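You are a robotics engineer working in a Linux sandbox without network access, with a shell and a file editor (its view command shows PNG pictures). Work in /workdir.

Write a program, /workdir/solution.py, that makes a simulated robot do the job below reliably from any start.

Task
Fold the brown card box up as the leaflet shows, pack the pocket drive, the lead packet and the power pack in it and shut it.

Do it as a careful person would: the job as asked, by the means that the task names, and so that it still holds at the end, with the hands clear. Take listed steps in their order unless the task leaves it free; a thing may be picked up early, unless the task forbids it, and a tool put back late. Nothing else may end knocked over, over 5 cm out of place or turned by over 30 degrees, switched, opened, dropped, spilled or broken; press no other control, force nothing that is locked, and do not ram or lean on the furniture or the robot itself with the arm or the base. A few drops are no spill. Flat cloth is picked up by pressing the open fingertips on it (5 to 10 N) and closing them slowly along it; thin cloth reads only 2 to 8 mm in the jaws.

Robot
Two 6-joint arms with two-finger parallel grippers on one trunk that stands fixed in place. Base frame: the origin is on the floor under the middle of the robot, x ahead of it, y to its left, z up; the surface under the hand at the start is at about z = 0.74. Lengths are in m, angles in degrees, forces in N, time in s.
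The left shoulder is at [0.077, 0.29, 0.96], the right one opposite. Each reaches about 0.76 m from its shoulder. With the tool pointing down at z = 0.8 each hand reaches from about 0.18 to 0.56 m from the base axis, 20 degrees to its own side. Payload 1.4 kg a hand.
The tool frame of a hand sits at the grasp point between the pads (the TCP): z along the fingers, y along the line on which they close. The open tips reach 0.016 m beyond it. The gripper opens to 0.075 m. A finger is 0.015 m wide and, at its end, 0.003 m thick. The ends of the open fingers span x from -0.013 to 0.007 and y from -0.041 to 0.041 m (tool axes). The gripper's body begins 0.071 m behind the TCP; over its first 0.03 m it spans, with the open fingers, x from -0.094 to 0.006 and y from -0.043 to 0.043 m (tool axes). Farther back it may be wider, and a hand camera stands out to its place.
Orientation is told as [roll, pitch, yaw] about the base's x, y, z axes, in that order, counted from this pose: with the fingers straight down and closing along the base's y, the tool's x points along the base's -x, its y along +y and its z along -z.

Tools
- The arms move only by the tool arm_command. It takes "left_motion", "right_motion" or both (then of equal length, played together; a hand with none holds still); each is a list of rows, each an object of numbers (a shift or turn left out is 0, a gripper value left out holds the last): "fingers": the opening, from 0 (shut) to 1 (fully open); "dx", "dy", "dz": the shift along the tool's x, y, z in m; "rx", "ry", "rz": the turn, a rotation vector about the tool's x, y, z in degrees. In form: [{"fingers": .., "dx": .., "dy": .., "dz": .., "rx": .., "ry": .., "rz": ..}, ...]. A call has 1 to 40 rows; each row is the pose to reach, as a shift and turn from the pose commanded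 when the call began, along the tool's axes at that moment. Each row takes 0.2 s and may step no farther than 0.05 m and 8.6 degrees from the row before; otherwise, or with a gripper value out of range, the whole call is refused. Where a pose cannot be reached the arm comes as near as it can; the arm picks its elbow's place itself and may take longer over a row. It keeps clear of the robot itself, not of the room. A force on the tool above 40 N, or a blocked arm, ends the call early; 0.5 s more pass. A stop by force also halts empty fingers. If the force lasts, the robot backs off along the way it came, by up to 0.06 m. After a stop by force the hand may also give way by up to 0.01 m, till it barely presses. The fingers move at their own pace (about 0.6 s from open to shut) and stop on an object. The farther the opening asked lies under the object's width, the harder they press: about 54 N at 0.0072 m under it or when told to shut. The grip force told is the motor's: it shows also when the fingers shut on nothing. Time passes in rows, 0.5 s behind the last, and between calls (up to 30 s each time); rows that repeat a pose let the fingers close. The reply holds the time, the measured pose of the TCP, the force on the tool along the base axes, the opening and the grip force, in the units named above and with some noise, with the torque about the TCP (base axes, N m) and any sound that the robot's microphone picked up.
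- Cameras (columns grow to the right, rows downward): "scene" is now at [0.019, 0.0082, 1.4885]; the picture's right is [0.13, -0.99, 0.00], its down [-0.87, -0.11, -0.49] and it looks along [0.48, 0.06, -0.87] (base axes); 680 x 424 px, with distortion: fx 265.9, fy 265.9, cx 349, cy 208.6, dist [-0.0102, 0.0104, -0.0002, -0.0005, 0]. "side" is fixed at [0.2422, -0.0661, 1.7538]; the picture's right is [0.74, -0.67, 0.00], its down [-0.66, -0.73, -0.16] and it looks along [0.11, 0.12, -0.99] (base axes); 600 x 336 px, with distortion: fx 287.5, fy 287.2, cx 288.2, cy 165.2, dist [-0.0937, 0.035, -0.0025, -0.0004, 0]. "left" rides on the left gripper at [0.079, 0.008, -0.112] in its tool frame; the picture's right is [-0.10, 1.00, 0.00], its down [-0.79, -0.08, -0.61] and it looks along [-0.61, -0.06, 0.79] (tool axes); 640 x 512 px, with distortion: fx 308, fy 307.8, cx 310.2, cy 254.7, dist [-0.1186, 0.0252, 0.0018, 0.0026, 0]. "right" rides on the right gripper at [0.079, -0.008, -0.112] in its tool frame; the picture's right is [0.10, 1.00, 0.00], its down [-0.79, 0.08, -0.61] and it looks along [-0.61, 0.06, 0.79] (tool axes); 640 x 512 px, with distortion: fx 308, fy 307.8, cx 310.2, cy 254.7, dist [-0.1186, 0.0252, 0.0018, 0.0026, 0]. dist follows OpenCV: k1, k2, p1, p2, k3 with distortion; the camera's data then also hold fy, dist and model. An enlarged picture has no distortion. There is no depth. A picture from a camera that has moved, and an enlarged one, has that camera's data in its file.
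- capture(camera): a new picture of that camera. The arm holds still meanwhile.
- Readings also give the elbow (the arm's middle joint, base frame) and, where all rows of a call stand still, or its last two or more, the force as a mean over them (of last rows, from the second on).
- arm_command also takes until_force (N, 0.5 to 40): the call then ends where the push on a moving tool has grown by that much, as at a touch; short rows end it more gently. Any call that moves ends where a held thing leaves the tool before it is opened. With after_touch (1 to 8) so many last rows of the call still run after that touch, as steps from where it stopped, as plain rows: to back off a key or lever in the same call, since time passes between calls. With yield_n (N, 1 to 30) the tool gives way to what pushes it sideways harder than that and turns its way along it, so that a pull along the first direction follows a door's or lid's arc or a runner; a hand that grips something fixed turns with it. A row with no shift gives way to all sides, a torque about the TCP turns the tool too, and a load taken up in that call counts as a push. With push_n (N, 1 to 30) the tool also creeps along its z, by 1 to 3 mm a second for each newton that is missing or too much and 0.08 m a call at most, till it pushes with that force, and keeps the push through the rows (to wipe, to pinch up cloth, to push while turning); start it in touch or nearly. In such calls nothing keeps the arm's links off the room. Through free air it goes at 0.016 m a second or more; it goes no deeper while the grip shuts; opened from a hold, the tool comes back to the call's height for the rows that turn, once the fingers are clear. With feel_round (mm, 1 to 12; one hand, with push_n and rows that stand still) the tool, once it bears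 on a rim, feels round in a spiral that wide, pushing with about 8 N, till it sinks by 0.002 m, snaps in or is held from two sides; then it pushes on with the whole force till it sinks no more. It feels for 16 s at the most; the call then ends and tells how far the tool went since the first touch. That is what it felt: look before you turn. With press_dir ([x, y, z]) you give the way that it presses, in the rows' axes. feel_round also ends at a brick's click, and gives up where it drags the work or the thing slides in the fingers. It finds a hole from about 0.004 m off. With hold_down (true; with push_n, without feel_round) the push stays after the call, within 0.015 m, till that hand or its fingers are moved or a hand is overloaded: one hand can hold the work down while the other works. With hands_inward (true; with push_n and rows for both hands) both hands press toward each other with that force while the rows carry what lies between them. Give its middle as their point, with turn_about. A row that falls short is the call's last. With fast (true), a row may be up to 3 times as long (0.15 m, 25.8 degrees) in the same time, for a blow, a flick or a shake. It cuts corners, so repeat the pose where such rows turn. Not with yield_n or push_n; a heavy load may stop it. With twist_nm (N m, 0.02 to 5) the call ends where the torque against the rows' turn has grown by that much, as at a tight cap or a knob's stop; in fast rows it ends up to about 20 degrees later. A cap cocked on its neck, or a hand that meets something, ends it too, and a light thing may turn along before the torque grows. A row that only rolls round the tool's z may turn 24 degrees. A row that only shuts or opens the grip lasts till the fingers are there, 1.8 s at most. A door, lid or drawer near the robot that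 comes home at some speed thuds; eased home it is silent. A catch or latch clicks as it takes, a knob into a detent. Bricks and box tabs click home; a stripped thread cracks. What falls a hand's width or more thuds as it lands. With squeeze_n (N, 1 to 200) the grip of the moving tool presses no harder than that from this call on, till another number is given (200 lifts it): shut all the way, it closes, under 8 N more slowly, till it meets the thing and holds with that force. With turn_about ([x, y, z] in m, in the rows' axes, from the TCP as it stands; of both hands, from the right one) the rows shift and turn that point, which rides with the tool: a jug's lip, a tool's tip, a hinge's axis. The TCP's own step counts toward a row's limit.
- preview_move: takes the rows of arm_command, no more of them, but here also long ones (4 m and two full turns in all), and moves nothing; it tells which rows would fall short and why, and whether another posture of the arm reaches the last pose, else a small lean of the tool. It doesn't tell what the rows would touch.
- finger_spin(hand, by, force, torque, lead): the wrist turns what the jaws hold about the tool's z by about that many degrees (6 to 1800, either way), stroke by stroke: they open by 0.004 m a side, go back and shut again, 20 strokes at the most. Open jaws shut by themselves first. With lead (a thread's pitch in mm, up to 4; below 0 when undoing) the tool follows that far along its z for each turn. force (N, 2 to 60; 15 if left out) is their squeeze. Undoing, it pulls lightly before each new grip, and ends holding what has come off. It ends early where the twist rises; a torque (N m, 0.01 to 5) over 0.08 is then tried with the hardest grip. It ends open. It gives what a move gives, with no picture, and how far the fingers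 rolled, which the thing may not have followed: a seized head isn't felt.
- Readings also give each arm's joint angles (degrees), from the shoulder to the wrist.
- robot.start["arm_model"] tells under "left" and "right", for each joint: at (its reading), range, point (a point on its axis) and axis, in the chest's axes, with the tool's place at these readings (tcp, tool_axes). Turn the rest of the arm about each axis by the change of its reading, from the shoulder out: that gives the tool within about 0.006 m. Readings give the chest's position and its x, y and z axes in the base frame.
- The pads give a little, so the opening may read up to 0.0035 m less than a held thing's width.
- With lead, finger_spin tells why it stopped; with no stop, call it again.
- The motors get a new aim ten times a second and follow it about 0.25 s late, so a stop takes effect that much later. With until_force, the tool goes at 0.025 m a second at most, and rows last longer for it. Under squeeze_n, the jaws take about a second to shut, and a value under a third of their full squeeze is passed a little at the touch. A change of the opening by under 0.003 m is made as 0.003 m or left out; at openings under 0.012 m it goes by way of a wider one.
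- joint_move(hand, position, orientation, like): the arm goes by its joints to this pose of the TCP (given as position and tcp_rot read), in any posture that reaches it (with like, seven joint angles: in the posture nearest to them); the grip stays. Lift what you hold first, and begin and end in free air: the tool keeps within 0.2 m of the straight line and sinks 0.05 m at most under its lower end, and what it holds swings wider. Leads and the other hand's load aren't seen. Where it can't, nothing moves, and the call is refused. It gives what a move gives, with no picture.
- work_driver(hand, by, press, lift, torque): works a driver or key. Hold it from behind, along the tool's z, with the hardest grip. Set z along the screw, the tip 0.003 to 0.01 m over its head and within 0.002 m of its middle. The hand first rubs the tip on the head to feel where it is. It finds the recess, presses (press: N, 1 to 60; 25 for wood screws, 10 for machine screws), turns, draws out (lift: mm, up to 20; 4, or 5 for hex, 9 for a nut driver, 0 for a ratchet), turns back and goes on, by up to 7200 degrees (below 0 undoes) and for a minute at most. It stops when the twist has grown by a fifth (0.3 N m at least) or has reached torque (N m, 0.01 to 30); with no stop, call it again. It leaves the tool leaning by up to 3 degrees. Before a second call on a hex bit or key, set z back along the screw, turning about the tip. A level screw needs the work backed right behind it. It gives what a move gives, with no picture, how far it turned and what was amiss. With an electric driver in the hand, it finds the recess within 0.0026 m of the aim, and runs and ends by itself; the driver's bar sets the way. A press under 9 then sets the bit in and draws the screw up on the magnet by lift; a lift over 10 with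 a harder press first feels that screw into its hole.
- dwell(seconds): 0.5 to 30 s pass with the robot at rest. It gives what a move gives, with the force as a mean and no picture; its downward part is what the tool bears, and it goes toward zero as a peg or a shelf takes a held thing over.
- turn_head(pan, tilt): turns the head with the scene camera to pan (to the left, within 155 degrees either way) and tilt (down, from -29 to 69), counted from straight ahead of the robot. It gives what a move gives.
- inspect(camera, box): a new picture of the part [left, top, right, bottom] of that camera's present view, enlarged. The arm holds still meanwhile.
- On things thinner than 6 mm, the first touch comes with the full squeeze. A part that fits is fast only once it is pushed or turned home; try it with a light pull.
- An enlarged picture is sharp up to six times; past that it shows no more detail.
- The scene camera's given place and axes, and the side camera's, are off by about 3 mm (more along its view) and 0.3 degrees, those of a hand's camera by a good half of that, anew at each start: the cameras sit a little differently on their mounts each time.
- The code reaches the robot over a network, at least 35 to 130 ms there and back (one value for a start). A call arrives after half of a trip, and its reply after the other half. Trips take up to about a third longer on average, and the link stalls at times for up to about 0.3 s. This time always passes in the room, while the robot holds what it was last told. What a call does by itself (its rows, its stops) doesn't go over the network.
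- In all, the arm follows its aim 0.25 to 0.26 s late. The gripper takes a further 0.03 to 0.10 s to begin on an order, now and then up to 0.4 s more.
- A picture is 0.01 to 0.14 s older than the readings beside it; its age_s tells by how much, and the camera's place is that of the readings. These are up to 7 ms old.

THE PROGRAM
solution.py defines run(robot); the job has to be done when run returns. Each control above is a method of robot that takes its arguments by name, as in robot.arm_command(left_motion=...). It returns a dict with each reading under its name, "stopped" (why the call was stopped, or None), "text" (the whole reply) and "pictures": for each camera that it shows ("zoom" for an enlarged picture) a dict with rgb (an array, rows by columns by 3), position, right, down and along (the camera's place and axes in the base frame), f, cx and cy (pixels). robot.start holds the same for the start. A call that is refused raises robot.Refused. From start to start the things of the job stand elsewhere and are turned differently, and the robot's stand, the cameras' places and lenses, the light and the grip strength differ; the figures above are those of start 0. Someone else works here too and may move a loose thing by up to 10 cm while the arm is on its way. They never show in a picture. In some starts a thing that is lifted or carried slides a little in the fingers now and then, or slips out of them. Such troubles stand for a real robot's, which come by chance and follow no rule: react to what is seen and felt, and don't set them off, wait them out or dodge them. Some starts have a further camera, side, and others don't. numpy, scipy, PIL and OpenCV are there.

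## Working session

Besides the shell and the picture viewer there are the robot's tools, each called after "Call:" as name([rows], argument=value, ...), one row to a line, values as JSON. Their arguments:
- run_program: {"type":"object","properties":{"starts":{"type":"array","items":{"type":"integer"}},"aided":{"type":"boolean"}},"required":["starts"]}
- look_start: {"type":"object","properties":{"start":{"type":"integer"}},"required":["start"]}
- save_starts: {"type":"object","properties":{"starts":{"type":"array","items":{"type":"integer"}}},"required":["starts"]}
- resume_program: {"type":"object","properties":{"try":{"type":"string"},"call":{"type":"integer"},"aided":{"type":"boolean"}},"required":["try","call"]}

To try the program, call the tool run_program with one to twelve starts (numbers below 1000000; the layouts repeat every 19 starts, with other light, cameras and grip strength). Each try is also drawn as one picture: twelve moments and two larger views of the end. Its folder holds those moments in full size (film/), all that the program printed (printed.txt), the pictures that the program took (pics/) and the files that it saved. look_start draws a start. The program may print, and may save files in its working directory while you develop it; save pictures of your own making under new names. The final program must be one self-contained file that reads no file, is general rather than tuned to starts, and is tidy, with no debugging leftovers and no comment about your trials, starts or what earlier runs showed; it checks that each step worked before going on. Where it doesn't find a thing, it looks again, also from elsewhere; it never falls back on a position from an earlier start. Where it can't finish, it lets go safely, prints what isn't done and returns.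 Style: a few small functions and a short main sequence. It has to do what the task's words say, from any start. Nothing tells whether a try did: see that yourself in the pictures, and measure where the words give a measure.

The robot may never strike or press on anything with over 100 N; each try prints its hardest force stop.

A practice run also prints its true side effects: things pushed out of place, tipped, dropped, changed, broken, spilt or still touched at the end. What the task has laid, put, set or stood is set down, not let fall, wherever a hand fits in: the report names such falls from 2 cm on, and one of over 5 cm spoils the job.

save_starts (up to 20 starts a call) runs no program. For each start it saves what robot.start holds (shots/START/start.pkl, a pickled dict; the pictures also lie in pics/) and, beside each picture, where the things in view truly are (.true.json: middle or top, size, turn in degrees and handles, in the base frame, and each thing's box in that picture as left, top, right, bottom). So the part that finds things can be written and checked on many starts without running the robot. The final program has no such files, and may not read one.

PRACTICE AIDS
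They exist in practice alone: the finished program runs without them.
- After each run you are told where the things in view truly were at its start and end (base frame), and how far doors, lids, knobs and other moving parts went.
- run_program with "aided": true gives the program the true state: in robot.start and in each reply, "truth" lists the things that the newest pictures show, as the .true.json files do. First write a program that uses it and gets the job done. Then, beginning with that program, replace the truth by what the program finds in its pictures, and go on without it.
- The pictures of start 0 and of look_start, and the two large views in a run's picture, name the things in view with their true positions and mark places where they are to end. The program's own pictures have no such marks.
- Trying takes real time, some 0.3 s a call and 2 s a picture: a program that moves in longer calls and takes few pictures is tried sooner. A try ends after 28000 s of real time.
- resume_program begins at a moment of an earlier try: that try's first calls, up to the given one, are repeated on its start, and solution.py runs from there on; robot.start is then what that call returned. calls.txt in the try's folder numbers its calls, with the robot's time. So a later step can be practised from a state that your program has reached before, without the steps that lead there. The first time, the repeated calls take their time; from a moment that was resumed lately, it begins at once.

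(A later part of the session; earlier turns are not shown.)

```bash
cd /workdir; cat dev/src/40_vision.py
```

```text
# ---------------------------------------------------------------- seeing

def project(lens, camera, points):
    local = (points - camera[:3, 3]) @ camera[:3, :3]
    return local[..., :2] / np.maximum(local[..., 2:], 0.01) * lens['f'] + (lens['cx'], lens['cy'])


class View:
    """A picture as brightness, redness and yellowness beyond the mat's; blank behind the arms."""

    def __init__(self, picture, camera, balls):
        self.lens, self.camera = picture, camera
        logs = np.log(cv2.GaussianBlur(picture['rgb'].astype(np.float32), (0, 0), 0.9) + 6)
        self.colour = logs @ np.float32([[1 / 3, 1, 0], [1 / 3, -1, 1], [1 / 3, 0, -1]])
        green = (self.colour[..., 2] - self.colour[..., 1] > 0.17) & (self.colour[..., 1] < 0) & (self.colour[..., 0] > 4)
        self.colour -= np.median(self.colour[green], 0) if green.mean() > 0.02 else np.float32((4.8, -0.18, 0.06))
        depths = (balls[:, :3] - camera[:3, 3]) @ camera[:3, 2]
        for ball, depth in zip(balls, depths):
            if depth > 2.5 * ball[3] + 0.02:
                centre = self.pixels(ball[:3]).astype(int).tolist()
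                cv2.circle(self.colour, centre, int((ball[3] + 0.003) / depth * picture['f']), [np.nan] * 3, -1)

    def pixels(self, points):
        return project(self.lens, self.camera, points)

    def sample(self, pixels):
        return cv2.remap(self.colour, pixels.astype(np.float32), None, cv2.INTER_LINEAR, borderValue=[np.nan] * 3)


def take_view(rig, camera, points):
    """A picture of the part of a camera's field that holds these points."""
    frame = rig.head if camera == 'scene' else rig.arms[camera].camera(rig.joints(camera))
    lens = rig.lenses[camera]
    pixels, size = project(lens, frame, points), np.array(lens['rgb'].shape[1::-1])
    half = size * min((np.ptp(pixels, axis=0) / size).max() * 0.55, 0.5)
    middle = np.clip((pixels.min(0) + pixels.max(0)) / 2, half, size - half)
    reply = rig.robot.inspect(camera=camera, box=np.r_[middle - half, middle + half].astype(int).tolist())
    balls = np.concatenate([rig.arms[hand].balls(rig.tool(hand), rig.opening[hand])[1] for hand in HANDS])
    return View(reply['pictures']['zoom'], frame, balls)


def outline_samples(step=0.005):
    """Points along each panel's outline, with the panel's number and the outward direction."""
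    samples = []
    for number, (*_, outline) in enumerate(PANELS.values()):
        sense = np.sign(cv2.contourArea(outline.astype(np.float32), True))
        for a, b in zip(outline, np.roll(outline, -1, 0)):
            count = int(np.linalg.norm(b - a) / step)
            outward = unit(((b - a)[1], (a - b)[0], 0)) * sense
            samples += [(number, (*(a + (b - a) * (k + 0.5) / count), CARD / 2), outward) for k in range(count)]
    return [np.array(column) for column in zip(*samples)]


OWNER, OUTLINE, OUTWARD = outline_samples()


def outline_points(frames, local=OUTLINE):
    frames = np.array(list(frames.values()))[OWNER]
    return np.einsum('nij,nj->ni', frames[:, :3, :3], local) + frames[:, :3, 3]


def visible_edges(view, frames, blockers):
    """Which outline samples show as edges, where on the card they lie, their pixels and normals."""
    axes = np.array(list(frames.values()))[OWNER, :3, :3]
    points, outward = outline_points(frames), np.einsum('nij,nj->ni', axes, OUTWARD)
    sight = view.camera[:3, 3] - points
    face = np.sign((sight * axes[:, :, 2]).sum(1)) * ((sight * outward).sum(1) < 0)
    local = OUTLINE + np.outer(face, Z * CARD / 2)
    blocks = [panel_block(name, frame) for name, frame in frames.items()] + list(blockers)
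    into, halves = inv(np.array([block[0] for block in blocks])), np.array([block[1] for block in blocks])[:, None]
    covered = (np.abs(carry(into, points + outward * 0.0035)) < halves).all(-1)
    start = carry(into, points + unit(sight) * 0.005)
    ray = carry(into, view.camera[:3, 3])[:, None] - start + 1e-12
    a, b = (halves - start) / ray, (-halves - start) / ray
    covered |= np.maximum(np.minimum(a, b).max(-1), 0) < np.minimum(np.maximum(a, b).min(-1), 1)
    covered[OWNER, np.arange(len(OWNER))] = False
    points = outline_points(frames, local)
    pixels = view.pixels(points)
    along = view.pixels(points + np.cross(axes[:, :, 2], outward) * 0.001) - pixels
    normals = unit(along[:, ::-1] * (1, -1) + 1e-9)
    normals *= np.sign((normals * (view.pixels(points + outward * 0.001) - pixels)).sum(1))[:, None]
    return ~covered.any(0), local, pixels, normals


def like_card(colour):
    return ramp(np.abs(colour[..., 1] - 0.38), 0.17, 0.11) * ramp(colour[..., 2], 0.04, 0.12)


def edge_strength(view, pixels, normals, reach):
    """For each whole offset along the normals, how much the picture looks like an edge of card."""
    offsets = np.arange(-reach - 3, reach + 4)
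    colours = view.sample(pixels[:, None] + normals[:, None] * offsets[:, None])
    step = np.linalg.norm((colours[:, 2:-4] - colours[:, 4:-2]) * (0.6, 2, 1), axis=-1)
    return like_card(colours[:, :-6]) * step / (step + 0.12)


def fit_edges(views, scene, spread, reaches, blockers=()):
    """Fit the values that `scene` turns into panel frames; also give the share of edges found."""
    values = np.zeros(len(spread))
    for reach in reaches:
        frames, matches, expected = scene(values), [], 0
        for view in views:
            shown, local, pixels, normals = visible_edges(view, frames, blockers)
            strength = edge_strength(view, pixels, normals, reach)
            shown &= np.isfinite(strength[:, reach])
            strength = np.nan_to_num(strength)
            best = (strength * (1 - 0.3 * np.linspace(-1, 1, 2 * reach + 1) ** 2))[:, 1:-1].argmax(1) + 1
            before, peak, after = np.take_along_axis(strength, best[:, None] + [-1, 0, 1], 1).T
            offset = best - reach + np.clip((before - after) / (2 * (before + after - 2 * peak) - 1e-6), -1, 1)
            found = shown & (peak > 0.35)
            matches.append((view, found, local, (pixels + normals * offset[:, None])[found], normals[found]))
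            expected += shown.sum()

        def residual(values):
            frames = scene(values)
            return np.concatenate([((view.pixels(outline_points(frames, local)[found]) - goal) * normals).sum(1)
                                   for view, found, local, goal, normals in matches])

        misfit, scale = residual(values), reach / 3
        slope = np.array([residual(values + step) - misfit for step in np.diag(spread) * 1e-3]).T * 1e3
        change = np.zeros(len(spread))
        for _ in range(5):
            weight = 0.1 / (scale ** 2 + (misfit + slope @ change) ** 2)
            change = -np.linalg.solve(slope.T @ (slope * weight[:, None]) + np.eye(len(spread)),
                                      slope.T @ (weight * misfit) + values / spread)
        values = values + change * spread
    return values, (np.abs(misfit + slope @ change) < 2).sum() / max(expected, 1)


def edge_score(views, frames, blockers, reach=2):
    """How well the pictures bear out the edges of these panel frames."""
    score = 0
    for view in views:
        shown, _, pixels, normals = visible_edges(view, frames, blockers)
        score += np.nansum(edge_strength(view, pixels, normals, reach).max(1)[shown] - 0.4)
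    return score


def locate(view, parts, near, reach, turns, step):
    """The level pose around `near` at which each part's silhouette stands out most in its likeness."""
    size = int((max(np.linalg.norm(corners, axis=-1).max() for _, corners in parts) * 1.2 + 0.03) / step)
    count, eye, results = int(reach / step), view.camera[:3, 3], []
    axis = np.arange(-size - count, size + count + 1) * step
    ground = np.stack(np.meshgrid(axis + near[0, 3], axis + near[1, 3], [TABLE]), -1)[:, :, 0]
    colours = view.sample(view.pixels(ground))
    pictures = [np.nan_to_num(likeness(colours)).astype(np.float32) for likeness, _ in parts]
    for angle in turns:
        fit = 1
        for picture, (_, corners) in zip(pictures, parts):
            points = carry(near @ pose(turn(Z, angle)), corners)
            shadows = eye + (points - eye) * (TABLE - eye[2]) / (points[..., 2:] - eye[2])
            mask = np.zeros((2 * size + 1,) * 2, np.float32)
            for shadow in np.round(((shadows - near[:3, 3])[..., :2] / step + size) * 8).astype(np.int32):
                cv2.fillConvexPoly(mask, cv2.convexHull(shadow), 1.0, shift=3)
            ring = cv2.dilate(mask, np.ones((2 * round(0.006 / step) + 1,) * 2)) - mask
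            fit = fit * np.maximum(cv2.matchTemplate(picture, mask / mask.sum() - ring / ring.sum(), cv2.TM_CCORR), 0)
        _, score, _, (column, row) = cv2.minMaxLoc(fit)
        results.append((score, (column - count) * step, (row - count) * step, angle))
    score, x, y, angle = max(results)
    return shifted(near @ pose(turn(Z, angle)), (x, y, 0)), score


def ramp(value, none, full):
    return np.clip((value - none) / (full - none), 0, 1)


def like_mat(colour):
    return ramp(np.hypot(colour[..., 1], colour[..., 2]), 0.14, 0.08)


def like_orange(colour):
    return ramp(colour[..., 1], 0.45, 0.6) * ramp(colour[..., 2], 0.2, 0.35)


def like_blue(colour):
    return ramp(colour[..., 1], -0.15, -0.4) * ramp(colour[..., 2], -0.2, -0.45)


def like_plain(colour):
    return ramp(np.hypot(colour[..., 1] - 0.15, colour[..., 2] + 0.08), 0.2, 0.1)


def like_white(colour):
    return like_plain(colour) * ramp(colour[..., 0], -0.7, 0.4)


def like_black(colour):
    return np.maximum(like_plain(colour) * 0.4, ramp(colour[..., 0], -0.2, -1.4)) * (1 - like_orange(colour))


def slab(low, high, width, bottom, top):
    return np.array([list(itertools.product((low, high), (-width / 2, width / 2), (bottom, top)))]) / 1000


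# Each thing's size, the score from which it counts as seen, and the parts that it is known by.
THINGS = {
    'pocket drive': ((0.098, 0.054, 0.017), 0.05, [(like_orange, slab(-48, 48, 53, 2, 16)),
                                                   (like_plain, slab(-40, 40, 42, 17, 17))]),
    'lead packet': ((0.1, 0.042, 0.022), 0.05, [(like_white, slab(-28, 50, 42, 0, 22)),
                                                (like_blue, slab(-50, -28, 42, 22, 22))]),
    'power pack': ((0.06, 0.042, 0.026), 0.05, [(like_black, slab(-30, 30, 42, 0, 26)),
                                                (like_white, slab(-21, 21, 24, 26, 26))])}


def square(frame, half, height=0.0):
    return frame[:3, 3] + np.array(list(itertools.product((-half, half), (-half, half), (0, height))))


def spot_thing(view, name, near, reach, swing):
    """A thing's pose on its base and its score, searched around a pose."""
    for reach, turns, step in ((reach, range(-swing, swing + 1, 8), 0.003), (0.012, range(-8, 9, 2), 0.001)):
        near, score = locate(view, THINGS[name][2], near, reach, turns, step)
    return near, score


def find_blank(rig):
    """Find the flat blank and, by it, how the head's camera truly sits."""
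    ahead = flat_pose(0.42, 0, 0)
    view = take_view(rig, 'scene', square(ahead, 0.33))
    rough = locate(view, [(like_card, card_corners(flat_box(np.eye(4))))], ahead, 0.2, range(-42, 43, 3), 0.003)[0]
    view = take_view(rig, 'scene', card_corners(flat_box(rough)).reshape(-1, 3))
    values, share = fit_edges([view], lambda values: panel_frames(flat_box(rough @ twist(values))),
                              [0.02, 0.02, 0.006, 0.006, 0.006, 0.1], (16, 10, 6, 4, 3), [rig.fixtures['plate']])
    if share < 0.6:
        raise Setback('the flat box is not in view')
    seen = rough @ twist(values)
    rig.box = flat_box(flat_pose(seen[0, 3], seen[1, 3], yaw_of(seen)))
    rig.head = rig.place @ inv(seen) @ rig.head
    return share


def fence_mat(rig, near, far, right, left):
    """Note the free part of the mat, and keep the hands off what stands round it."""
    rig.mat = near, far, right, left
    rig.fixtures.update(leaflet=between((far, -1, 0), (2, 1, 1.2)),
                        poster=between((far - 0.05, left + 0.02, 0), (2, 1, 1.2)),
                        leads=between((0, left + 0.04, 0), (2, 1, TABLE + 0.01)),
                        hub=between((0, left + 0.14, 0), (2, 1, TABLE + 0.1)))


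def find_mat(rig):
    """Measure the mat between its side edges and up to the leaflet behind the blank."""
    corners = card_corners(rig.box).reshape(-1, 3)
    xs, ys = (rig.place[i, 3] + np.arange(low, 0.42, 0.002) for i, low in enumerate((-0.1, -0.42)))
    ground = np.stack(np.meshgrid(xs, ys, [TABLE], indexing='ij'), -1)[:, :, 0]
    view = take_view(rig, 'scene', ground[::20, ::20].reshape(-1, 3))
    green = like_mat(view.sample(view.pixels(ground))) > 0.5
    across = ys[green[xs < corners[:, 0].max()].mean(0) > 0.15]
    middle = np.median(across[[0, -1]]) if len(across) else np.nan
    if not 0.45 < np.ptp(across if len(across) else 0) < 0.57:
        raise Setback('the mat is not in view')
    bare = green[:, np.abs(ys - middle) < 0.18].mean(1) < 0.15
    far = xs[(bare & (xs > corners[:, 0].max() - 0.01)).argmax()]
    fence_mat(rig, corners[:, 0].min(), max(far, corners[:, 0].max()), across[0], across[-1])
    TRACE('mat', np.array(rig.mat) * 1e3)


def sighting(rig, hand, search):
    """The joints and the true pose of a hand's camera, measured on the flat blank."""
    view = take_view(rig, hand, card_corners(rig.box).reshape(-1, 3))

    def scene(values):
        return panel_frames(flat_box(view.camera @ twist(values) @ inv(view.camera) @ rig.place))

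    starts = [np.radians((0, 0, 0, a, b, 0)) for a, b in itertools.product(np.arange(-search, search + 1), repeat=2)]
    first = max(starts, key=lambda values: edge_score([view], scene(values), (), 5))
    values, share = fit_edges([view], lambda values: scene(values + first), [0.012] * 3 + [0.05] * 3,
                              (24, 16, 12, 8, 6, 4, 3, 3), [rig.fixtures['plate']])
    return (rig.joints(hand), view.camera @ inv(twist(values + first))), share


def survey_poses(rig, hand, count=7):
    """Widely different tool poses from which a hand's camera sees the blank."""
    arm = rig.arms[hand]
    tools = pose(orientations(45)[0], carry(rig.place, (0.03, 0.03 * SIGN[hand], 0)), carry(arm.mount, (0, -0.09, 0.3)))
    slack, balls = arm.balls(tools, MAX_OPENING)
    tools = tools[(slack > 10) & ((tools @ arm.mount)[:, 2, 2] < -0.4)
                  & (crowding(balls, obstacles(rig, rig.box), others=standing(rig, OTHER[hand])) <= 0)]
    joints = arm.inverse(tools)[0] * (2, 2, 2, 1, 1, 0.6)
    picks = [np.linalg.norm(joints - joints.mean(0), axis=1).argmin()]
    while len(picks) < count:
        picks.append(np.linalg.norm(joints[:, None] - joints[picks], axis=-1).min(1).argmax())
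    return tools[picks[:1] + sorted(picks[1:], key=lambda k: SIGN[hand] * joints[k, 5])]


def calibrate(rig, hand):
    """Learn where a hand truly is for its readings, by looking at the blank from several poses."""
    arm, samples = rig.arms[hand], []
    for tool in survey_poses(rig, hand):
        travel(rig, hand, tool)
        rig.play()
        sample, share = sighting(rig, hand, 3 if samples else 8)
        if share > 0.6:
            samples.append(sample)
            misfits = arm.calibrate(samples)
    travel(rig, hand, rest_pose(hand))
    while len(samples) >= 4 and misfits.max() > 0.002:
        TRACE('misfits', misfits * 1e3)
        del samples[misfits.argmax()]
        misfits = arm.calibrate(samples)
    if len(samples) < 4:
        raise Setback(f'the {hand} hand does not see the box')
    TRACE('misfits', misfits * 1e3)


def look_at_box(rig, box):
    corners = card_corners(box).reshape(-1, 3)
    points = np.concatenate([corners + 0.03 * sense for sense in (1, -1)] + [square(box['floor'], 0.1, 0.07)])
    return [take_view(rig, camera, points) for camera in ('scene',) + HANDS]


def match_box(rig, box, outcomes):
    """The state near this one, with one of the outcomes, that fits new pictures best, and the share of edges found."""
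    views, blockers = look_at_box(rig, box), [rig.fixtures['plate'], *rig.things.values()]

    def changed(values):
        return {'floor': box['floor'] @ flat_pose(*values[:3], 0),
                **{name: box[name] + change for name, change in zip(CREASES, values[3:])}}

    for bend, slack, reaches in ((0.5, 5, (16, 10, 6)), (6, 2, (8, 5, 4, 3))):
        box = max(({**box, **outcome} for outcome in outcomes),
                  key=lambda guess: edge_score(views, panel_frames(guess), blockers, slack))
        values, share = fit_edges(views, lambda values: panel_frames(changed(values)),
                                  [0.01, 0.01, 3] + [bend] * len(CREASES), reaches, blockers)
        box = changed(values)
    return share, box


def observe(rig, outcomes=({},)):
    """Measure where the box is and how far its creases are bent, given what may have changed."""
    share, box = match_box(rig, rig.box, outcomes)
    if share < 0.6:
        TRACE('poor', share)
        wide = take_view(rig, 'scene', square(rig.place @ pose(place=0.07 * X), 0.3))
        shapes = [card_corners({**state, 'floor': np.eye(4)}) for state in (box, rig.box)]
        place, _ = max((locate(wide, [(like_card, shape)], rig.place, 0.14, range(-45, 46, 3), 0.003) for shape in shapes),
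                       key=lambda found: found[1])
        share, box = max((share, box), match_box(rig, {**rig.box, 'floor': place}, outcomes), key=lambda found: found[0])
    if share < 0.4:
        raise Setback('the box is not in view')
    rig.set_box(box)
    TRACE('observe', rig, share)


def note_thing(rig, name, frame):
    half = np.array(THINGS[name][0]) / 2
    rig.things[name] = flat_pose(*frame[:2, 3], yaw_of(frame), TABLE + half[2]), half


def footing(rig, name):
    frame, half = rig.things[name]
    return shifted(frame, -Z * half[2])


def find_things(rig, *names):
    """Search the mat for things, with the hands' cameras too if the head's doesn't show them."""
    middle = flat_pose(np.mean(rig.mat[:2]), np.mean(rig.mat[2:]), 0)
    for camera in ('scene',) + HANDS:
        view, missing = take_view(rig, camera, square(middle, 0.34)), []
        for name in names:
            frame, score = spot_thing(view, name, middle, 0.36, 180)
            TRACE('thing', rig, name, camera, score, frame)
            if score < THINGS[name][1]:
                missing.append(name)
            else:
                note_thing(rig, name, frame)
        names = missing
        if not names:
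            return
    raise Setback(f'the {names[0]} is not in view')
```

```bash
cd /workdir; sed -n 1,330p dev/src/50_skills.py
```

```text
# ---------------------------------------------------------------- handling the card

ABOVE = 0.07
FLEX = 0.0002  # m per N that the fingertips give way unseen by the joints
FRONT = 'front wall', 'wall top', 'inner wall'
TRAY = {'front wall': 89.5, 'wall top': 87, 'inner wall': 92,
        **{f'{hand} {part}': 90 for hand in HANDS for part in ('side', 'front ear')}}
PINCH = np.array([0, 0, 0.005])
SKEWS = -20, -10, 0, 10, 20


def TRACE(*a):
    pass


def rest_pose(hand):
    return pose(turn(Z, -SIGN[hand] * 62) @ turn(Y, -33) @ DOWN, (0.3, SIGN[hand] * 0.28, 1.03))


def park(rig, *hands):
    for hand in hands:
        travel(rig, hand, rest_pose(hand))
    rig.play()


def back_off(rig):
    """Let go of everything and take both hands up and away, even if they are stopped on the way."""
    for _ in range(3):
        rig.queue = {hand: [] for hand in HANDS}
        with contextlib.suppress(Setback, rig.robot.Refused):
            for hand in HANDS:
                tool = rig.tool(hand)
                if np.linalg.norm(mismatch(tool, rest_pose(hand))[:3]) > 0.03:
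                    rig.add(hand, tool, 0.008)
                    rig.stay(hand, 4, min(max(rig.reading[f'{hand}_width'] + 0.01, rig.opening[hand]), MAX_OPENING))
                    rig.add(hand, raised(tool @ pose(place=-0.04 * Z), 0.02), 0.015)
            park(rig, *HANDS)
            for hand in HANDS:
                rig.jump(hand, rig.aim[hand])
            return


def finger_point(opening, side):
    """The end of one finger's pad, in the tool frame."""
    return TIP + np.multiply.outer(side * opening / 2, Y)


def set_on(tools, height, opening=0.0):
    """The poses moved up or down until the fingers' lowest point is at that height."""
    finger = hand_balls(opening)[:FINGER_BALLS]
    lowest = (carry(tools, finger[:, :3])[..., 2] - finger[:, 3]).min(-1)
    return pose(place=np.multiply.outer(height - lowest, Z)) @ tools


def raised(tools, height=ABOVE):
    return shifted(tools, Z * height)


def bending(box, crease, angle, step=15):
    """States from a crease's present angle on to the given one."""
    return [{**box, crease: a} for a in np.linspace(box[crease], angle, int(abs(angle - box[crease]) / step) + 2)]


def through(box, creases, *stages):
    """States from the present one through stages, each with an angle for every crease named."""
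    now = [box[crease] for crease in creases]
    return [box] + [{**box, **dict(zip(creases, np.maximum(now, stage)))} for stage in stages]


def frames_of(panel, states):
    return np.array([panel_frames(state)[panel] for state in states])


def follow(rig, hand, path, forces, points=TIP, openings=None, stride=3):
    """Follow a path against about these forces, learning from the lag how hard to push."""
    arm, extra, last = rig.arms[hand], 0 * Z, len(path) - 1
    points = np.broadcast_to(points, (len(path), 3))
    for k in list(range(len(path))) + [last]:
        force, point = forces[k] + extra, points[k]
        rig.add(hand, shifted(path[k], force * FLEX), 0.008, None if openings is None else openings[k], force, point)
        if (last - k) % stride == 0:
            rig.play()
            lag = carry(path[k], point) - carry(rig.tool(hand), point) + force * FLEX
            levers = arm.levers(rig.joints(hand), point)
            give = levers.T @ (levers / STIFFNESS[:, None]) + np.eye(3) * 0.0005
            extra = extra + 0.9 * np.linalg.solve(give, lag)
            extra *= min(1, (1.5 + 0.4 * np.linalg.norm(forces[k])) / np.linalg.norm(extra))
            TRACE('push', k, lag @ rig.place[:3, :3] * 1e3, force @ rig.place[:3, :3], rig.reading[f'{hand}_width'] * 1e3)
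            if np.linalg.norm(lag) > 0.02:
                raise Setback(f'something blocks the {hand} hand')


def plan_hold(rig, hand, panel, spots, others, states):
    """A pose in which the shut fingers press a panel down at one of the spots, clear of `others`."""
    grid, up = orientations(45)
    frame = panel_frames(states[-1])[panel]
    middles = carry(frame, [(*spot, CARD / 2) for spot in spots])
    tools = np.concatenate([set_on(pose(grid, middle, TIP), middle[2] + CARD / 2) for middle in middles])
    touch = FRONT + ('left front ear', 'right front ear') if panel == 'wall top' else (panel,)
    taste = np.concatenate([0.5 * degrees_between(up, Z) + 8 * rank for rank in range(len(spots))])
    states = states[:1] + states[3:]
    paths = np.stack([raised(tools)] + [tools] * (len(states) - 1), 1)
    for index, cost in itertools.islice(ranked(rig, hand, paths, taste, 0, states, touch, others), 40):
        if allowed(rig, hand, [tools[index]], 25):
            return tools[index], cost
    return None, np.inf


def holding(hand, panel='floor', x=0.0):
    """The panel and the spots on it where the other hand may hold the box down for this one."""
    return panel, [(x, -SIGN[hand] * y) for y in (0, 0.025, 0.05)]


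def choose_with_hold(rig, hand, paths, taste, opening, states, touch, held, others=None, load=0):
    """The best path for one hand together with a pose in which the other holds the box down."""
    best, hold, least, tried = None, None, np.inf, []
    for index, cost in ranked(rig, hand, paths, taste, opening, states, touch, others):
        if cost + 10 > least or len(tried) > 7:
            break
        if (all((paths[index, 1, :3, :3] * rotation).sum() < 2.9 for rotation in tried)
                and allowed(rig, hand, paths[index, -2:0:-2], load)):
            tried.append(paths[index, 1, :3, :3])
            tool, extra = (plan_hold(rig, OTHER[hand], *held, swept(rig, hand, paths[index], opening), states)
                           if held else (None, 0))
            if cost + extra < least:
                best, hold, least = index, tool, cost + extra
    if best is None:
        raise Setback(f'the hands have no clear way to the {touch[0]}')
    rig.effort = max(rig.effort, least)
    TRACE('plan', rig, hand, touch[0], least, paths[best], hold)
    return best, hold


def line_up(rig, hand, start, opening, hold, force=22):
    """Bring one hand to the start of its path while the other presses the box down."""
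    travel(rig, OTHER[hand], raised(hold), 0)
    travel(rig, hand, start, opening)
    if force:
        press(rig, OTHER[hand], hold, force)


def press(rig, hand, hold, force=22):
    rig.add(hand, raised(hold, 0.008), 0.02)
    rig.add(hand, [raised(hold, 0.001), hold], 0.004, force=[0 * Z, -force * Z])
    rig.stay(OTHER[hand], len(rig.queue[hand]) - len(rig.queue[OTHER[hand]]) - 5)


def lift_off(rig, hand, hold):
    rig.align()
    rig.add(hand, hold, 0.01)
    rig.add(hand, raised(hold), 0.025)


def plan_pry(rig, hand, ear, spots, normal, angle):
    """The path on which one pad leans on a flat ear's edge and lifts it by friction."""
    opening, outward = 0.04, rig.place[:3, :3] @ unit((*normal, 0))
    along = np.cross(outward, Z)
    states = [{**rig.box, ear: a} for a in [0] * 3 + list(np.linspace(0, angle, 7))]
    frames = frames_of(ear, states)
    paths, taste, points = [], [], []
    for (rank, spot), side, lean, tilt in itertools.product(enumerate(spots), (1, -1), (15, 8), range(-45, 46, 5)):
        rotation = turn(along, -lean) @ turn(outward, tilt) @ np.array([side * np.cross(outward, -Z), side * outward, -Z]).T
        corner = 0.005 * np.sign(-rotation[2, 0]) * min(abs(tilt) / 10, 1)
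        point = finger_point(opening, side) + X * corner
        edge = carry(frames, (*spot, 0.0))
        edge[:3] += np.outer((0.007, 0.007, 0.005), outward) + np.outer((ABOVE, 0.007, 0), Z)
        paths.append(np.concatenate([pose(rotation, edge, point), [pose(rotation, edge[-1] + outward * 0.025, point)]]))
        taste.append(0.6 * abs(tilt) + 2 * (15 - lean) + 5 * rank)
        points.append(point)
    paths = np.array(paths)
    paths = np.concatenate([paths, raised(paths[:, -1:], 0.04)], 1)
    best, hold = choose_with_hold(rig, hand, paths, np.array(taste), opening, states + [rig.box] * 2, (ear,), holding(hand))
    return paths[best], hold, points[best], frames[:, :3, :3] @ unit((*normal, 0)), frames[:, :3, 2]


def pry(rig, hand, ear, spots, normal, angle, push=7.0, lift=1.5):
    path, hold, point, outward, upward = plan_pry(rig, hand, ear, spots, normal, angle)
    line_up(rig, hand, path[0], 0.04, hold)
    rig.add(hand, path[1], 0.02)
    rig.play()
    rig.add(hand, path[[2, 3, 3]], 0.008, point=point,
            force=[-3 * Z, -3 * outward[3] - 4 * Z, -push * outward[3] - 4 * Z])
    rig.stay(hand, 2)
    share = np.minimum(np.linspace(0, 2.5, 7)[1:], 1)[:, None]
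    rig.add(hand, path[4:10], 0.006, point=point, force=-push * outward[4:] + lift * share * upward[4:])
    rig.stay(hand, 2)
    rig.add(hand, path[10:], 0.02)
    lift_off(rig, OTHER[hand], hold)
    park(rig, hand, OTHER[hand])


def overlap(panel, frame, tools):
    """How far each ball of the shut fingers reaches through a panel from below, and how far from its crease."""
    _, point, axis, outline = PANELS[panel]
    finger, rim = hand_balls(0)[:FINGER_BALLS], ConvexHull(outline).equations
    local, radii = carry(inv(frame) @ tools, finger[:, :3]), finger[:, 3]
    beyond = np.maximum((local[..., :2] @ rim[:, :2].T + rim[:, 2]).max(-1), 0)
    depths = np.where(beyond < radii, local[..., 2] + np.sqrt(np.abs(radii ** 2 - beyond ** 2)), -0.01)
    return depths, np.abs((local - point) @ np.cross(axis, Z))


def deepest(panel, frame, poses, count):
    """For each candidate, the greatest share from 0 to 1 at which its pose stays clear under a panel."""
    shares = np.zeros(count)
    for step in 0.5 ** np.arange(1, 6):
        shares += step * (overlap(panel, frame, poses(shares + step))[0].max(-1) < 0.0005)
    return shares


def under_edge(panel, frame, rotations, edge, outward, depth=0.011):
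    """Poses with the fingertips hooked under a panel's edge, how steeply they stand to it, and their lever."""
    def hooked(shares):
        slopes = np.radians(128 * (1 - shares))
        reach = np.outer(np.cos(slopes), outward) + np.outer(np.sin(slopes), Z)
        tools = pose(rotations, carry(frame, np.r_[edge, 0] - depth * reach), TIP)
        tools[:, 2, 3] = np.maximum(tools[:, 2, 3], set_on(tools, TABLE + 0.0015)[:, 2, 3])
        return tools

    shares = deepest(panel, frame, hooked, len(rotations))
    tools = hooked(shares)
    depths, levers = overlap(panel, frame, tools)
    lever = np.where(depths > depths.max(-1, keepdims=True) - 0.002, levers, 1).min(-1)
    return tools, np.where(carry(inv(frame) @ tools, TIP)[:, 2] < 0, 128 * (1 - shares), 180), lever


def under_raised(panel, frame, floor, rotations, edge, outward):
    """Poses with the fingertips on the table under a raised panel, and how far under it they get (0 to 1)."""
    def planted(shares):
        return set_on(pose(rotations, carry(floor, np.r_[edge, 0] - np.outer(shares, 0.02 * outward)), TIP), TABLE + 0.0015)

    shares = deepest(panel, frame, planted, len(rotations))
    return planted(shares), shares


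def plan_fold(rig, hand, panel, edges, states, held, touch, sprung):
    """The path on which the shut fingers get under a panel at one of the edges and push it through the states."""
    grid, up = orientations()
    frames, paths, taste, pushes = frames_of(panel, states), [], [], []
    for edge, outward in edges:
        outward = unit((*outward, 0))
        near = (up @ frames[0, :3, :3] @ outward > -0.4) & (rig.arms[hand].inverse(
            pose(grid, carry(frames[0], (*edge, 0)), TIP))[1] > 0)
        steps, slopes, levers = map(np.array, zip(*(under_edge(panel, frame, grid[near], edge, outward) for frame in frames)))
        cost = 0.3 * degrees_between(up[near], Z) + 0.006 * (slopes ** 2).mean(0) + 2 / np.maximum(levers.min(0), 0.01)
        if sprung:
            steps[0], shares = under_raised(panel, frames[0], rig.place, grid[near], edge, outward)
            cost += np.where(shares > 0.4, 60 * (1 - shares), np.inf)
        outside = shifted(steps[0], (0.018 + 0.012 * sprung) * unit(frames[0, :3, :3] @ (outward - Z * (not sprung)) * (1, 1, 0)))
        away = shifted(steps[-1], -0.018 * frames[-1, :3, 2])
        paths.append(np.stack([raised(outside), outside, *steps, away, raised(away)], 1))
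        taste.append(np.where((slopes[0] > 105) | (slopes[1:].max(0) > 95), np.inf, cost))
        pushes.append(frames[:, :3, 2] - np.clip(slopes.T / 40 - 1, 0, 1)[..., None] * (frames[:, :3, :3] @ outward))
    paths, states = np.concatenate(paths), states[:1] * 2 + states + states[-1:] * 2
    best, hold = choose_with_hold(rig, hand, paths, np.concatenate(taste) - 45, 0, states, (panel, *touch), held)
    return paths[best], hold, np.concatenate(pushes)[best]


def fold(rig, hand, panel, edges, states, force, dwell=4, held=None, touch=(), sprung=False):
    """Push a panel through the states, at last with that force, and let the crease set."""
    path, hold, pushes = plan_fold(rig, hand, panel, edges, states, held or holding(hand), touch, sprung)
    line_up(rig, hand, path[0], 0, hold, 0 if sprung else 22)
    rig.add(hand, path[1], 0.02)
    rig.add(hand, path[2], 0.008)
    if sprung:
        rig.add(hand, raised(path[2], -0.003), 0.003, force=-8 * Z)
        rig.align()
        high, flat = frames_of(held[0], states[:2])
        rig.add(OTHER[hand], pose(hold[:3, :3], carry(high @ inv(flat) @ hold, TIP) + 0.006 * Z, TIP), 0.02)
        rig.add(OTHER[hand], raised(hold, 0.008), 0.007)
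        press(rig, OTHER[hand], hold)
        rig.align()
    follow(rig, hand, path[3:-2], pushes[1:] * force * np.linspace(0.4, 1, len(pushes) - 1)[:, None])
    rig.wait(dwell)
    rig.add(hand, path[-2], 0.008)
    rig.add(hand, path[-1], 0.02)
    lift_off(rig, OTHER[hand], hold)
    park(rig, hand, OTHER[hand])


def plan_pinch(rig, hand, panel, spots, states, held=None, swing=0, skews=(0,), touch=(), others=None, load=0):
    """The path on which the fingers pinch a panel and take it through the states.

    Where the panel swings round the line of the pinch, the hand follows only a part of that turn."""
    frames, paths, taste = frames_of(panel, states), [], []
    for (rank, spot), flip, skew, slip in itertools.product(enumerate(spots), (90, -90), skews,
                                                            (0.4, 0.6, 0.8) if swing else (0,)):
        turns = np.add.outer(np.arange(0.0, 360, 10), np.linspace(0, -slip * swing, len(states)))
        rotations = (frames[:, :3, :3] @ turn(PANELS[panel][2], skew)
                     @ turn(Z, turns.ravel()).reshape(*turns.shape, 3, 3) @ turn(X, flip))
        tools = pose(rotations, carry(frames, (*spot, CARD / 2)), PINCH)[rotations[..., 2, 2].max(1) < -0.4]
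        backed = tools[:, [0, -1]] @ pose(place=-0.05 * Z)
        paths.append(np.concatenate([backed[:, :1], tools, backed[:, 1:]], 1))
        taste.append(0.5 * degrees_between(-tools[..., :3, 2], Z).mean(1) + abs(skew) + 20 * slip + 5 * rank)
    paths = np.concatenate(paths)
    states = states[:1] + states + states[-1:]
    best, hold = choose_with_hold(rig, hand, paths, np.concatenate(taste), 0.025, states, (panel, *touch), held, others, load)
    return paths[best], hold


def take_hold(rig, hand, path, squeeze):
    rig.add(hand, path[1], 0.015)
    rig.align()
    rig.stay(hand, 4, 0)
    rig.play(squeeze_n=squeeze)


def let_go(rig, hand, tool):
    rig.add(hand, tool, 0.008)
    rig.stay(hand, 3, 0.025)
    rig.add(hand, tool @ pose(place=-0.05 * Z), 0.02)


def directions(path, point=PINCH):
    return unit(np.gradient(carry(path, point), axis=0))


def ear_spot(ear):
    return np.sign(PANELS[ear][3][0]) * (0.1036, 0.123)


def raise_side(rig, side, angle):
    """Pinch a side's upright back ear and swing the side up by it."""
    hand = side.split()[0]
    ear = f'{hand} back ear'
    states = bending({**rig.box, ear: 90}, side, angle, 12)
    swing = SIGN[hand] * (rig.box[side] - angle)
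    path, hold = plan_pinch(rig, hand, ear, [ear_spot(ear)], states, holding(hand), swing, SKEWS)
    line_up(rig, hand, path[0], 0.025, hold)
    take_hold(rig, hand, path, 10)
    forces = directions(path[1:-1]) * np.linspace(4, 3 + angle / 15, len(states))[:, None]
```

```bash
cd /workdir; sed -n 331,640p dev/src/50_skills.py
```

```text
    follow(rig, hand, path[2:-1], forces[1:], PINCH)
    rig.wait(4)
    rig.add(hand, path[-2:-4:-1], 0.008)
    let_go(rig, hand, path[max(len(path) - 5, 1)])
    lift_off(rig, OTHER[hand], hold)
    park(rig, hand, OTHER[hand])


def way_to(start, goal):
    """Level poses from one to another, close enough together to be checked."""
    change = inv(start) @ goal
    count = int(max(abs(yaw_of(change)) / 15, np.linalg.norm(change[:3, 3]) / 0.03)) + 2
    return [start @ flat_pose(*change[:2, 3] * s, yaw_of(change) * s, 0) for s in np.linspace(0, 1, count)]


def slide_box(rig, hand, panel, spots, goal):
    """Pinch an upright panel and slide the whole box by it."""
    states = [{**rig.box, 'floor': place} for place in way_to(rig.place, goal)]
    path, _ = plan_pinch(rig, hand, panel, spots, states, skews=SKEWS)
    travel(rig, hand, path[0], 0.025)
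    take_hold(rig, hand, path, 30)
    rig.add(hand, path[2:-1], 0.012)
    rig.stay(hand, 2)
    let_go(rig, hand, path[-2])
    rig.set_box(states[-1])
    park(rig, hand)


def tip_floor(rig, hand, panel, spots, held, angle, force, touch=()):
    """Bend a flat wall's crease: one hand presses that wall down, the other swings the floor up."""
    wall = held[0]
    states = [{**state, 'floor': rig.place @ hinge(wall, -state[wall])}
              for state in bending({**rig.box, wall: 0}, wall, angle, 10)]
    swing = SIGN[hand] * angle * wall.endswith('side') + np.sign(PANELS[panel][1][1]) * angle * (wall == 'back wall')
    path, hold = plan_pinch(rig, hand, panel, spots, states, held, -swing, SKEWS, touch)
    line_up(rig, hand, path[0], 0.025, hold)
    take_hold(rig, hand, path, 18)
    forces = directions(path[1:-1]) * force * np.linspace(0.4, 1, len(states))[:, None]
    follow(rig, hand, path[2:-1], forces[1:], PINCH)
    rig.wait(3)
    half = len(states) // 2 + 1
    rig.add(hand, path[-2:half - 1:-1], 0.012)
    lift_off(rig, OTHER[hand], hold)
    rig.align()
    rig.add(hand, path[half:0:-1], 0.012)
    let_go(rig, hand, path[1])
    park(rig, hand, OTHER[hand])


# Stages of the roll: the three front creases' angles, the push backward and upward, and how far from
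# its crease the inner wall is pushed (mm; 0 is at its edge, less is the opening while the near finger pushes).
ROLL = np.array([(6, 33, 2, 0, 0, 0), (20, 42, 6, 2, 1, 0), (42, 54, 8, 3, 0.5, 0), (58, 62, 9, 3.5, -1.5, 0),
                 (74, 68, 10, 3, -3, 0), (88, 72, 10, 2, -5, 29), (90, 78, 16, 1, -6, 30), (90, 80, 32, 0, -6, 31),
                 (90, 82, 48, 0, -4, 34), (90, 84, 60, 0, -2, 42)])


def roll_stages(box):
    """The stages of the roll; a wall that is curled already is first stood up by the near finger."""
    wall, top, inner = (box[crease] for crease in FRONT)
    if top + inner < 75:
        return ROLL
    standing_up = [(angle, top, inner, 3 + angle / 20, 0, -70) for angle in np.linspace(wall, 90, 3)]
    return np.r_[standing_up, [(90, top, inner, 7, 0, -44), (90, top + 10, inner, 4, -4, 30)],
                 ROLL[ROLL[:, 1:3].sum(1) > min(top + inner + 15, 140)]]


def plan_roll(rig, hand, stages):
    """The path on which the far finger rolls the inner wall over while the near one backs the front wall."""
    states = [{**rig.box, **dict(zip(FRONT, angles))} for angles in stages[:, :3]]
    sides, tilts, leans = np.array(list(itertools.product((1, -1), (25, 15), range(-10, 21, 5)))).T
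    steps, openings, y = [], [], 0.028 * SIGN[hand]
    for state, angle, lever in zip(states, stages[:, :3].sum(1), stages[:, 5] / 1000):
        frames, share = panel_frames(state), 1.4 if lever < 0 else np.interp(angle, (90, 170, 190, 234), (0.5, 1, 1, 0))
        rotations = rig.place[:3, :3] @ turn(X, -SIGN[hand] * leans) @ turn(Y, -tilts * share) @ turn(Z, -90 * sides) @ DOWN
        ahead = rotations[:, :, 1] * sides[:, None]
        if lever < 0:
            tips = pose(rotations, carry(frames['front wall'], (-0.109, y, 0)) - lever * ahead, TIP)
            openings.append(np.full(len(tips), -lever))
        else:
            tips = (pose(rotations, carry(frames['inner wall'], (-0.1238 - lever, y, -0.001)), TIP) if lever
                    else under_edge('inner wall', frames['inner wall'], rotations, (-0.1645, y), -X, 0.015)[0])
            wall = carry(frames['front wall'], (-0.1165, 0, 0))
            behind = (carry(tips, TIP) - wall) @ rig.place[:3, 0] + np.interp(angle, (160, 180), (0.008, 0))
            openings.append(np.maximum(behind / (ahead @ rig.place[:3, 0]) * (angle > 135), 0.013))
        steps.append(shifted(tips, -ahead * openings[-1][:, None] / 2))
    outside = shifted(steps[0], -0.014 * rig.place[:3, 0])
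    home = set_on(pose(rotations, carry(rig.place, (-0.07, y, 0)), TIP), TABLE + 0.006)
    paths = np.stack([raised(outside, 0.04), outside, *steps[1:], home, raised(home)], 1)
    best, _ = choose_with_hold(rig, hand, paths, 2 * np.abs(leans - 10) + (25 - tilts) * (3 if stages[0, 5] else 1), 0.03, states[:1] + states + states[-1:] * 2,
                               (*FRONT, 'floor', 'left front ear', 'right front ear'), None, load=5)
    openings = np.array(openings)[:, best]
    return paths[best], openings, finger_point(openings, sides[best])


def plan_seat(rig, hand, others):
    """A pose in which the shut fingertips lie across the top of the rolled wall."""
    spots, yaws, leans, tilts = np.array(list(itertools.product(
        (0.04, 0.055, 0.07, 0.085), range(0, 360, 90), range(0, 51, 10), range(-20, 21, 10)))).T
    rotations = rig.place[:3, :3] @ turn(X, -SIGN[hand] * leans) @ turn(Y, tilts) @ turn(Z, yaws) @ DOWN
    tools = set_on(pose(rotations, carry(rig.place, -0.067 * X + np.outer(spots, SIGN[hand] * Y)), TIP), TABLE + 0.0455)
    taste = 0.8 * leans + np.abs(tilts) + 100 * spots + 10 * (yaws % 180 > 0)
    best, _ = choose_with_hold(rig, hand, np.stack([raised(tools, 0.03), tools, tools], 1), taste, 0, [{**rig.box, **TRAY}] * 3,
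                               (*FRONT, f'{hand} front ear', f'{hand} side'), None, others, 18)
    return tools[best]


def plan_upright(rig, hand, which, box, others):
    """The path on which a hand pinches a side's back ear and presses that side upright by it."""
    side, ear = f'{which} side', f'{which} back ear'
    states = bending({**box, ear: 90}, side, 93, 12)
    return plan_pinch(rig, hand, ear, [ear_spot(ear)], states, None, SIGN[which] * (box[side] - 93), SKEWS,
                      others=others, load=18)[0]


def press_upright(rig, hand, path, force=18):
    travel(rig, hand, path[0], 0.025)
    take_hold(rig, hand, path, 25)
    rig.add(hand, path[2:-1], 0.008, force=np.outer(np.linspace(3, 7, len(path) - 3), -Z), point=PINCH)
    rig.add(hand, shifted(path[-2], -force * FLEX * Z), 0.005, force=-force * Z, point=PINCH)
    rig.play()


def bear_down(rig, hand, tool, *forces):
    for force in forces:
        rig.add(hand, tool, 0.004, force=-force * Z)
    rig.stay(hand, 2)
    rig.align()


def seat_tabs(rig, hand, seat):
    """Press on the rolled wall while the hand round it lets it go and squeezes it again, until the tabs click."""
    presser, clicks = OTHER[hand], rig.clicks
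    travel(rig, presser, raised(seat, 0.03), 0)
    rig.add(presser, raised(seat, 0.005), 0.012)
    for _ in range(3):
        bear_down(rig, presser, seat, 0, 8, 15)
        rig.stay(hand, 4, 0.016)
        rig.align()
        bear_down(rig, presser, seat, 10, 6, 3, 10, 18)
        rig.play()
        TRACE('rolled', rig.reading[f'{hand}_width'] * 1e3, rig.clicks)
        if rig.clicks > clicks:
            return
        bear_down(rig, presser, seat, 12)
        rig.stay(hand, 6, 0)
        rig.play()
        TRACE('rolled', rig.reading[f'{hand}_width'] * 1e3, rig.clicks)


def roll_over(rig, hand):
    """Roll the front wall over the ears while the other hand keeps its side upright, and seat its tabs."""
    holder, stages = OTHER[hand], roll_stages(rig.box)
    path, openings, points = plan_roll(rig, hand, stages)
    hold = plan_upright(rig, holder, holder, rig.box, swept(rig, hand, path, 0.03))
    seat = plan_seat(rig, holder, swept(rig, hand, path[-2], 0.016))
    press_upright(rig, holder, hold)
    TRACE('push', 'held')
    travel(rig, hand, path[0], openings[0])
    rig.add(hand, path[1], 0.012)
    follow(rig, hand, path[2:-2], stages[1:, 3:5] @ rig.place[:3, (0, 2)].T, points[1:], openings[1:], 1)
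    rig.add(hand, path[-2], 0.005, 0.012)
    rig.stay(hand, 6, 0)
    rig.play(squeeze_n=50)
    TRACE('rolled', rig.reading[f'{hand}_width'] * 1e3, rig.clicks)
    if rig.reading[f'{hand}_width'] > 0.012:
        raise Setback('something is caught in the front wall')
    rig.set_box({**rig.box, **TRAY})
    let_go(rig, holder, hold[-2])
    felt = rig.place[:3, 0] * (carry(inv(rig.place) @ rig.tool(hand), TIP)[0] + 0.0705) * 0.7
    seat_tabs(rig, hand, shifted(seat, felt))
    lift_off(rig, holder, shifted(seat, felt))
    travel(rig, holder, rest_pose(holder))
    rig.stay(hand, 8)
    rig.add(hand, path[-1], 0.015, 0.025)
    rig.stay(hand, 2, 0)
    top = shifted(set_on(path[-2], TABLE + 0.0451), felt + 0.003 * rig.place[:3, 0])
    press(rig, hand, top, 25)
    rig.stay(hand, 3)
    rig.add(hand, [top, raised(top)], 0.015)
    park(rig, hand)


# Stages of shutting: the angles of back wall, lid and flap, the push backward and upward, the hand's lean
# backward, how far from the lid's edge the far finger pushes and the opening (mm).
SHUT = np.array([(0, 0, 0, 0, 0, 25, 18, 70), (65, 7, 0, -1.2, 0.6, 20, 22, 70), (80, 9, 0, -1.5, 0, 15, 28, 70),
                 (90, 12, 0, -2, -0.5, 12, 34, 70), (90, 28, 0, -2, -1, 10, 38, 74), (90, 44, 0, -1.7, -1.7, 8, 40, 74),
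                 (90, 58, 0, -1.5, -2, 0, 42, 74), (90, 70, 0, -1.3, -2.2, -14, 42, 74), (90, 70, 90, 2, -2, -15, 42, 52),
                 (90, 70, 110, 1.5, -2, -16, 42, 41), (90, 75, 108, 1, -2.5, -18, 42, 42), (90, 79, 104, 1, -3, -17, 42, 43),
                 (90, 80, 95, 0, -5, -2, 42, 48), (90, 81, 95, 0, -5, 0, 42, 74), (90, 89, 90, 0, -7, 0, 40, 74)])


def plan_shut(rig, hand):
    """The path on which the far finger swings the lid down and the near one tucks the flap in."""
    states = through(rig.box, ('back wall', 'lid', 'flap'), *SHUT[1:, :3])
    sides, across, leans = np.array(list(itertools.product((1, -1), (0, 0.02, 0.04), range(-10, 41, 10)))).T
    steps = []
    for state, (*_, tilt, depth, opening) in zip(states, SHUT):
        rotations = rig.place[:3, :3] @ turn(Y, tilt) @ turn(X, -SIGN[hand] * leans) @ turn(Z, -90 * sides) @ DOWN
        slant = np.radians(max(90 - tilt - state['back wall'] - state['lid'], 0))
        tips = np.array([0.2537, 0, 0]) - depth / 1000 * np.array([np.cos(slant), 0, np.sin(slant)]) + np.outer(across, SIGN[hand] * Y)
        steps.append(pose(rotations, carry(panel_frames(state)['lid'], tips), finger_point(opening / 1000, sides)))
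    outside = shifted(steps[0], 0.015 * rig.place[:3, 0])
    paths = np.stack([raised(outside), outside, *steps[1:], raised(steps[-1])], 1)
    best, hold = choose_with_hold(rig, hand, paths, 0.4 * np.abs(leans) + 500 * across, 0.074, states[:1] + states + states[-1:],
                                  ('lid', 'flap', *FRONT, 'left front ear', 'right front ear'),
                                  ('wall top', [(-0.119, -SIGN[hand] * y) for y in (0.086, 0.075, 0.05)]))
    return paths[best], hold, finger_point(SHUT[:, 7] / 1000, sides[best])


def shut(rig, hand):
    path, hold, points = plan_shut(rig, hand)
    line_up(rig, hand, path[0], 0.07, hold, 25)
    rig.add(hand, path[1], 0.015)
    rig.play(squeeze_n=40)
    TRACE('push', 'held')
    follow(rig, hand, path[2:-1], SHUT[1:, 3:5] @ rig.place[:3, (0, 2)].T, points[1:], SHUT[1:, 7] / 1000, 1)
    rig.add(hand, path[-2], 0.005)
    rig.add(hand, path[-1], 0.012)
    lift_off(rig, OTHER[hand], hold)
    park(rig, hand, OTHER[hand])


# ---------------------------------------------------------------- handling the things

def plan_carry(rig, name, goals, lift):
    """The hand, the grip's width and the tool poses to take a thing up and set it down at one of the goals."""
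    frame, half = rig.things[name]
    paths, taste, widths = [], [], []
    for yaw, pitch in itertools.product(range(0, 360, 90), range(-50, 51, 5)):
        width = 2 * half[0 if yaw % 180 else 1]
        if width < MAX_OPENING - 0.012:
            grasp = set_on(frame @ pose(turn(Z, yaw) @ turn(Y, pitch) @ DOWN, point=(0, 0, 0.008)), TABLE + 0.006)
            for (rank, goal), half_turn in itertools.product(enumerate(goals), (0, 180)):
                drop = goal @ pose(turn(Z, half_turn), Z * half[2]) @ inv(frame) @ grasp
                paths.append([raised(grasp), grasp, raised(grasp, lift), raised(drop, lift), drop, raised(drop)])
                swing = np.degrees(np.linalg.norm(mismatch(drop, grasp)[3:]))
                taste.append(0.8 * abs(pitch) + 0.1 * swing + 3 * rank + 1000 * (width - 2 * half[1]))
                widths.append(width)
    paths, plans = np.array(paths), []
    for hand, width in itertools.product(HANDS, set(widths)):
        choices = ranked(rig, hand, paths, np.where(np.array(widths) == width, taste, np.inf), width + 0.005,
                         touch=(name, 'left side', 'right side'))
        plans += [(cost, hand, width, paths[best]) for best, cost in itertools.islice(choices, 1)]
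    if not plans:
        raise Setback(f'no hand has a clear way to the {name}')
    cost, *plan = min(plans, key=lambda plan: plan[0])
    rig.effort = max(rig.effort, cost)
    TRACE('plan', rig, plan[0], name, cost, plan[2][2:], None)
    return plan


def look_down(rig, hand, name):
    """See a thing from just above it; return the motion that takes it from where it was thought to be."""
    before = footing(rig, name)
    frame, score = spot_thing(take_view(rig, hand, square(before, 0.09, 0.03)), name, before, 0.02, 16)
    TRACE('thing', rig, name, hand, score, frame)
    if score < THINGS[name][1] or np.linalg.norm(frame[:3, 3] - before[:3, 3]) > 0.012:
        raise Setback(f'the {name} has moved')
    note_thing(rig, name, frame)
    return frame @ inv(before)


def holds(rig, hand, width):
    return abs(rig.reading[f'{hand}_width'] - width) < 0.006


def set_down(rig, hand, tool, width):
    rig.add(hand, tool, 0.012)
    rig.stay(hand, 2)
    rig.play()
    rig.stay(hand, 4, width + 0.006)
    rig.add(hand, raised(tool), 0.02)
    park(rig, hand)


def move_thing(rig, name, goals, lift):
    """Take a thing up and set it down at a goal; if it meets anything on the way, put it back."""
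    hand, width, path = plan_carry(rig, name, goals, lift)
    travel(rig, hand, path[0], min(width + 0.025, MAX_OPENING))
    rig.play()
    path[:3] = look_down(rig, hand, name) @ path[:3]
    rig.add(hand, path[:2], 0.015)
    rig.stay(hand, 5, 0)
    rig.play(squeeze_n=12)
    TRACE('grip', name, width * 1e3, rig.reading[f'{hand}_width'] * 1e3)
    for tool in path[2:4]:
        if holds(rig, hand, width):
            rig.add(hand, tool, 0.02)
            rig.play()
    if not holds(rig, hand, width):
        raise Setback(f'the {name} is not in the fingers')
    set_down(rig, hand, path[4], width)
    note_thing(rig, name, path[4] @ inv(path[1]) @ rig.things[name][0])
```

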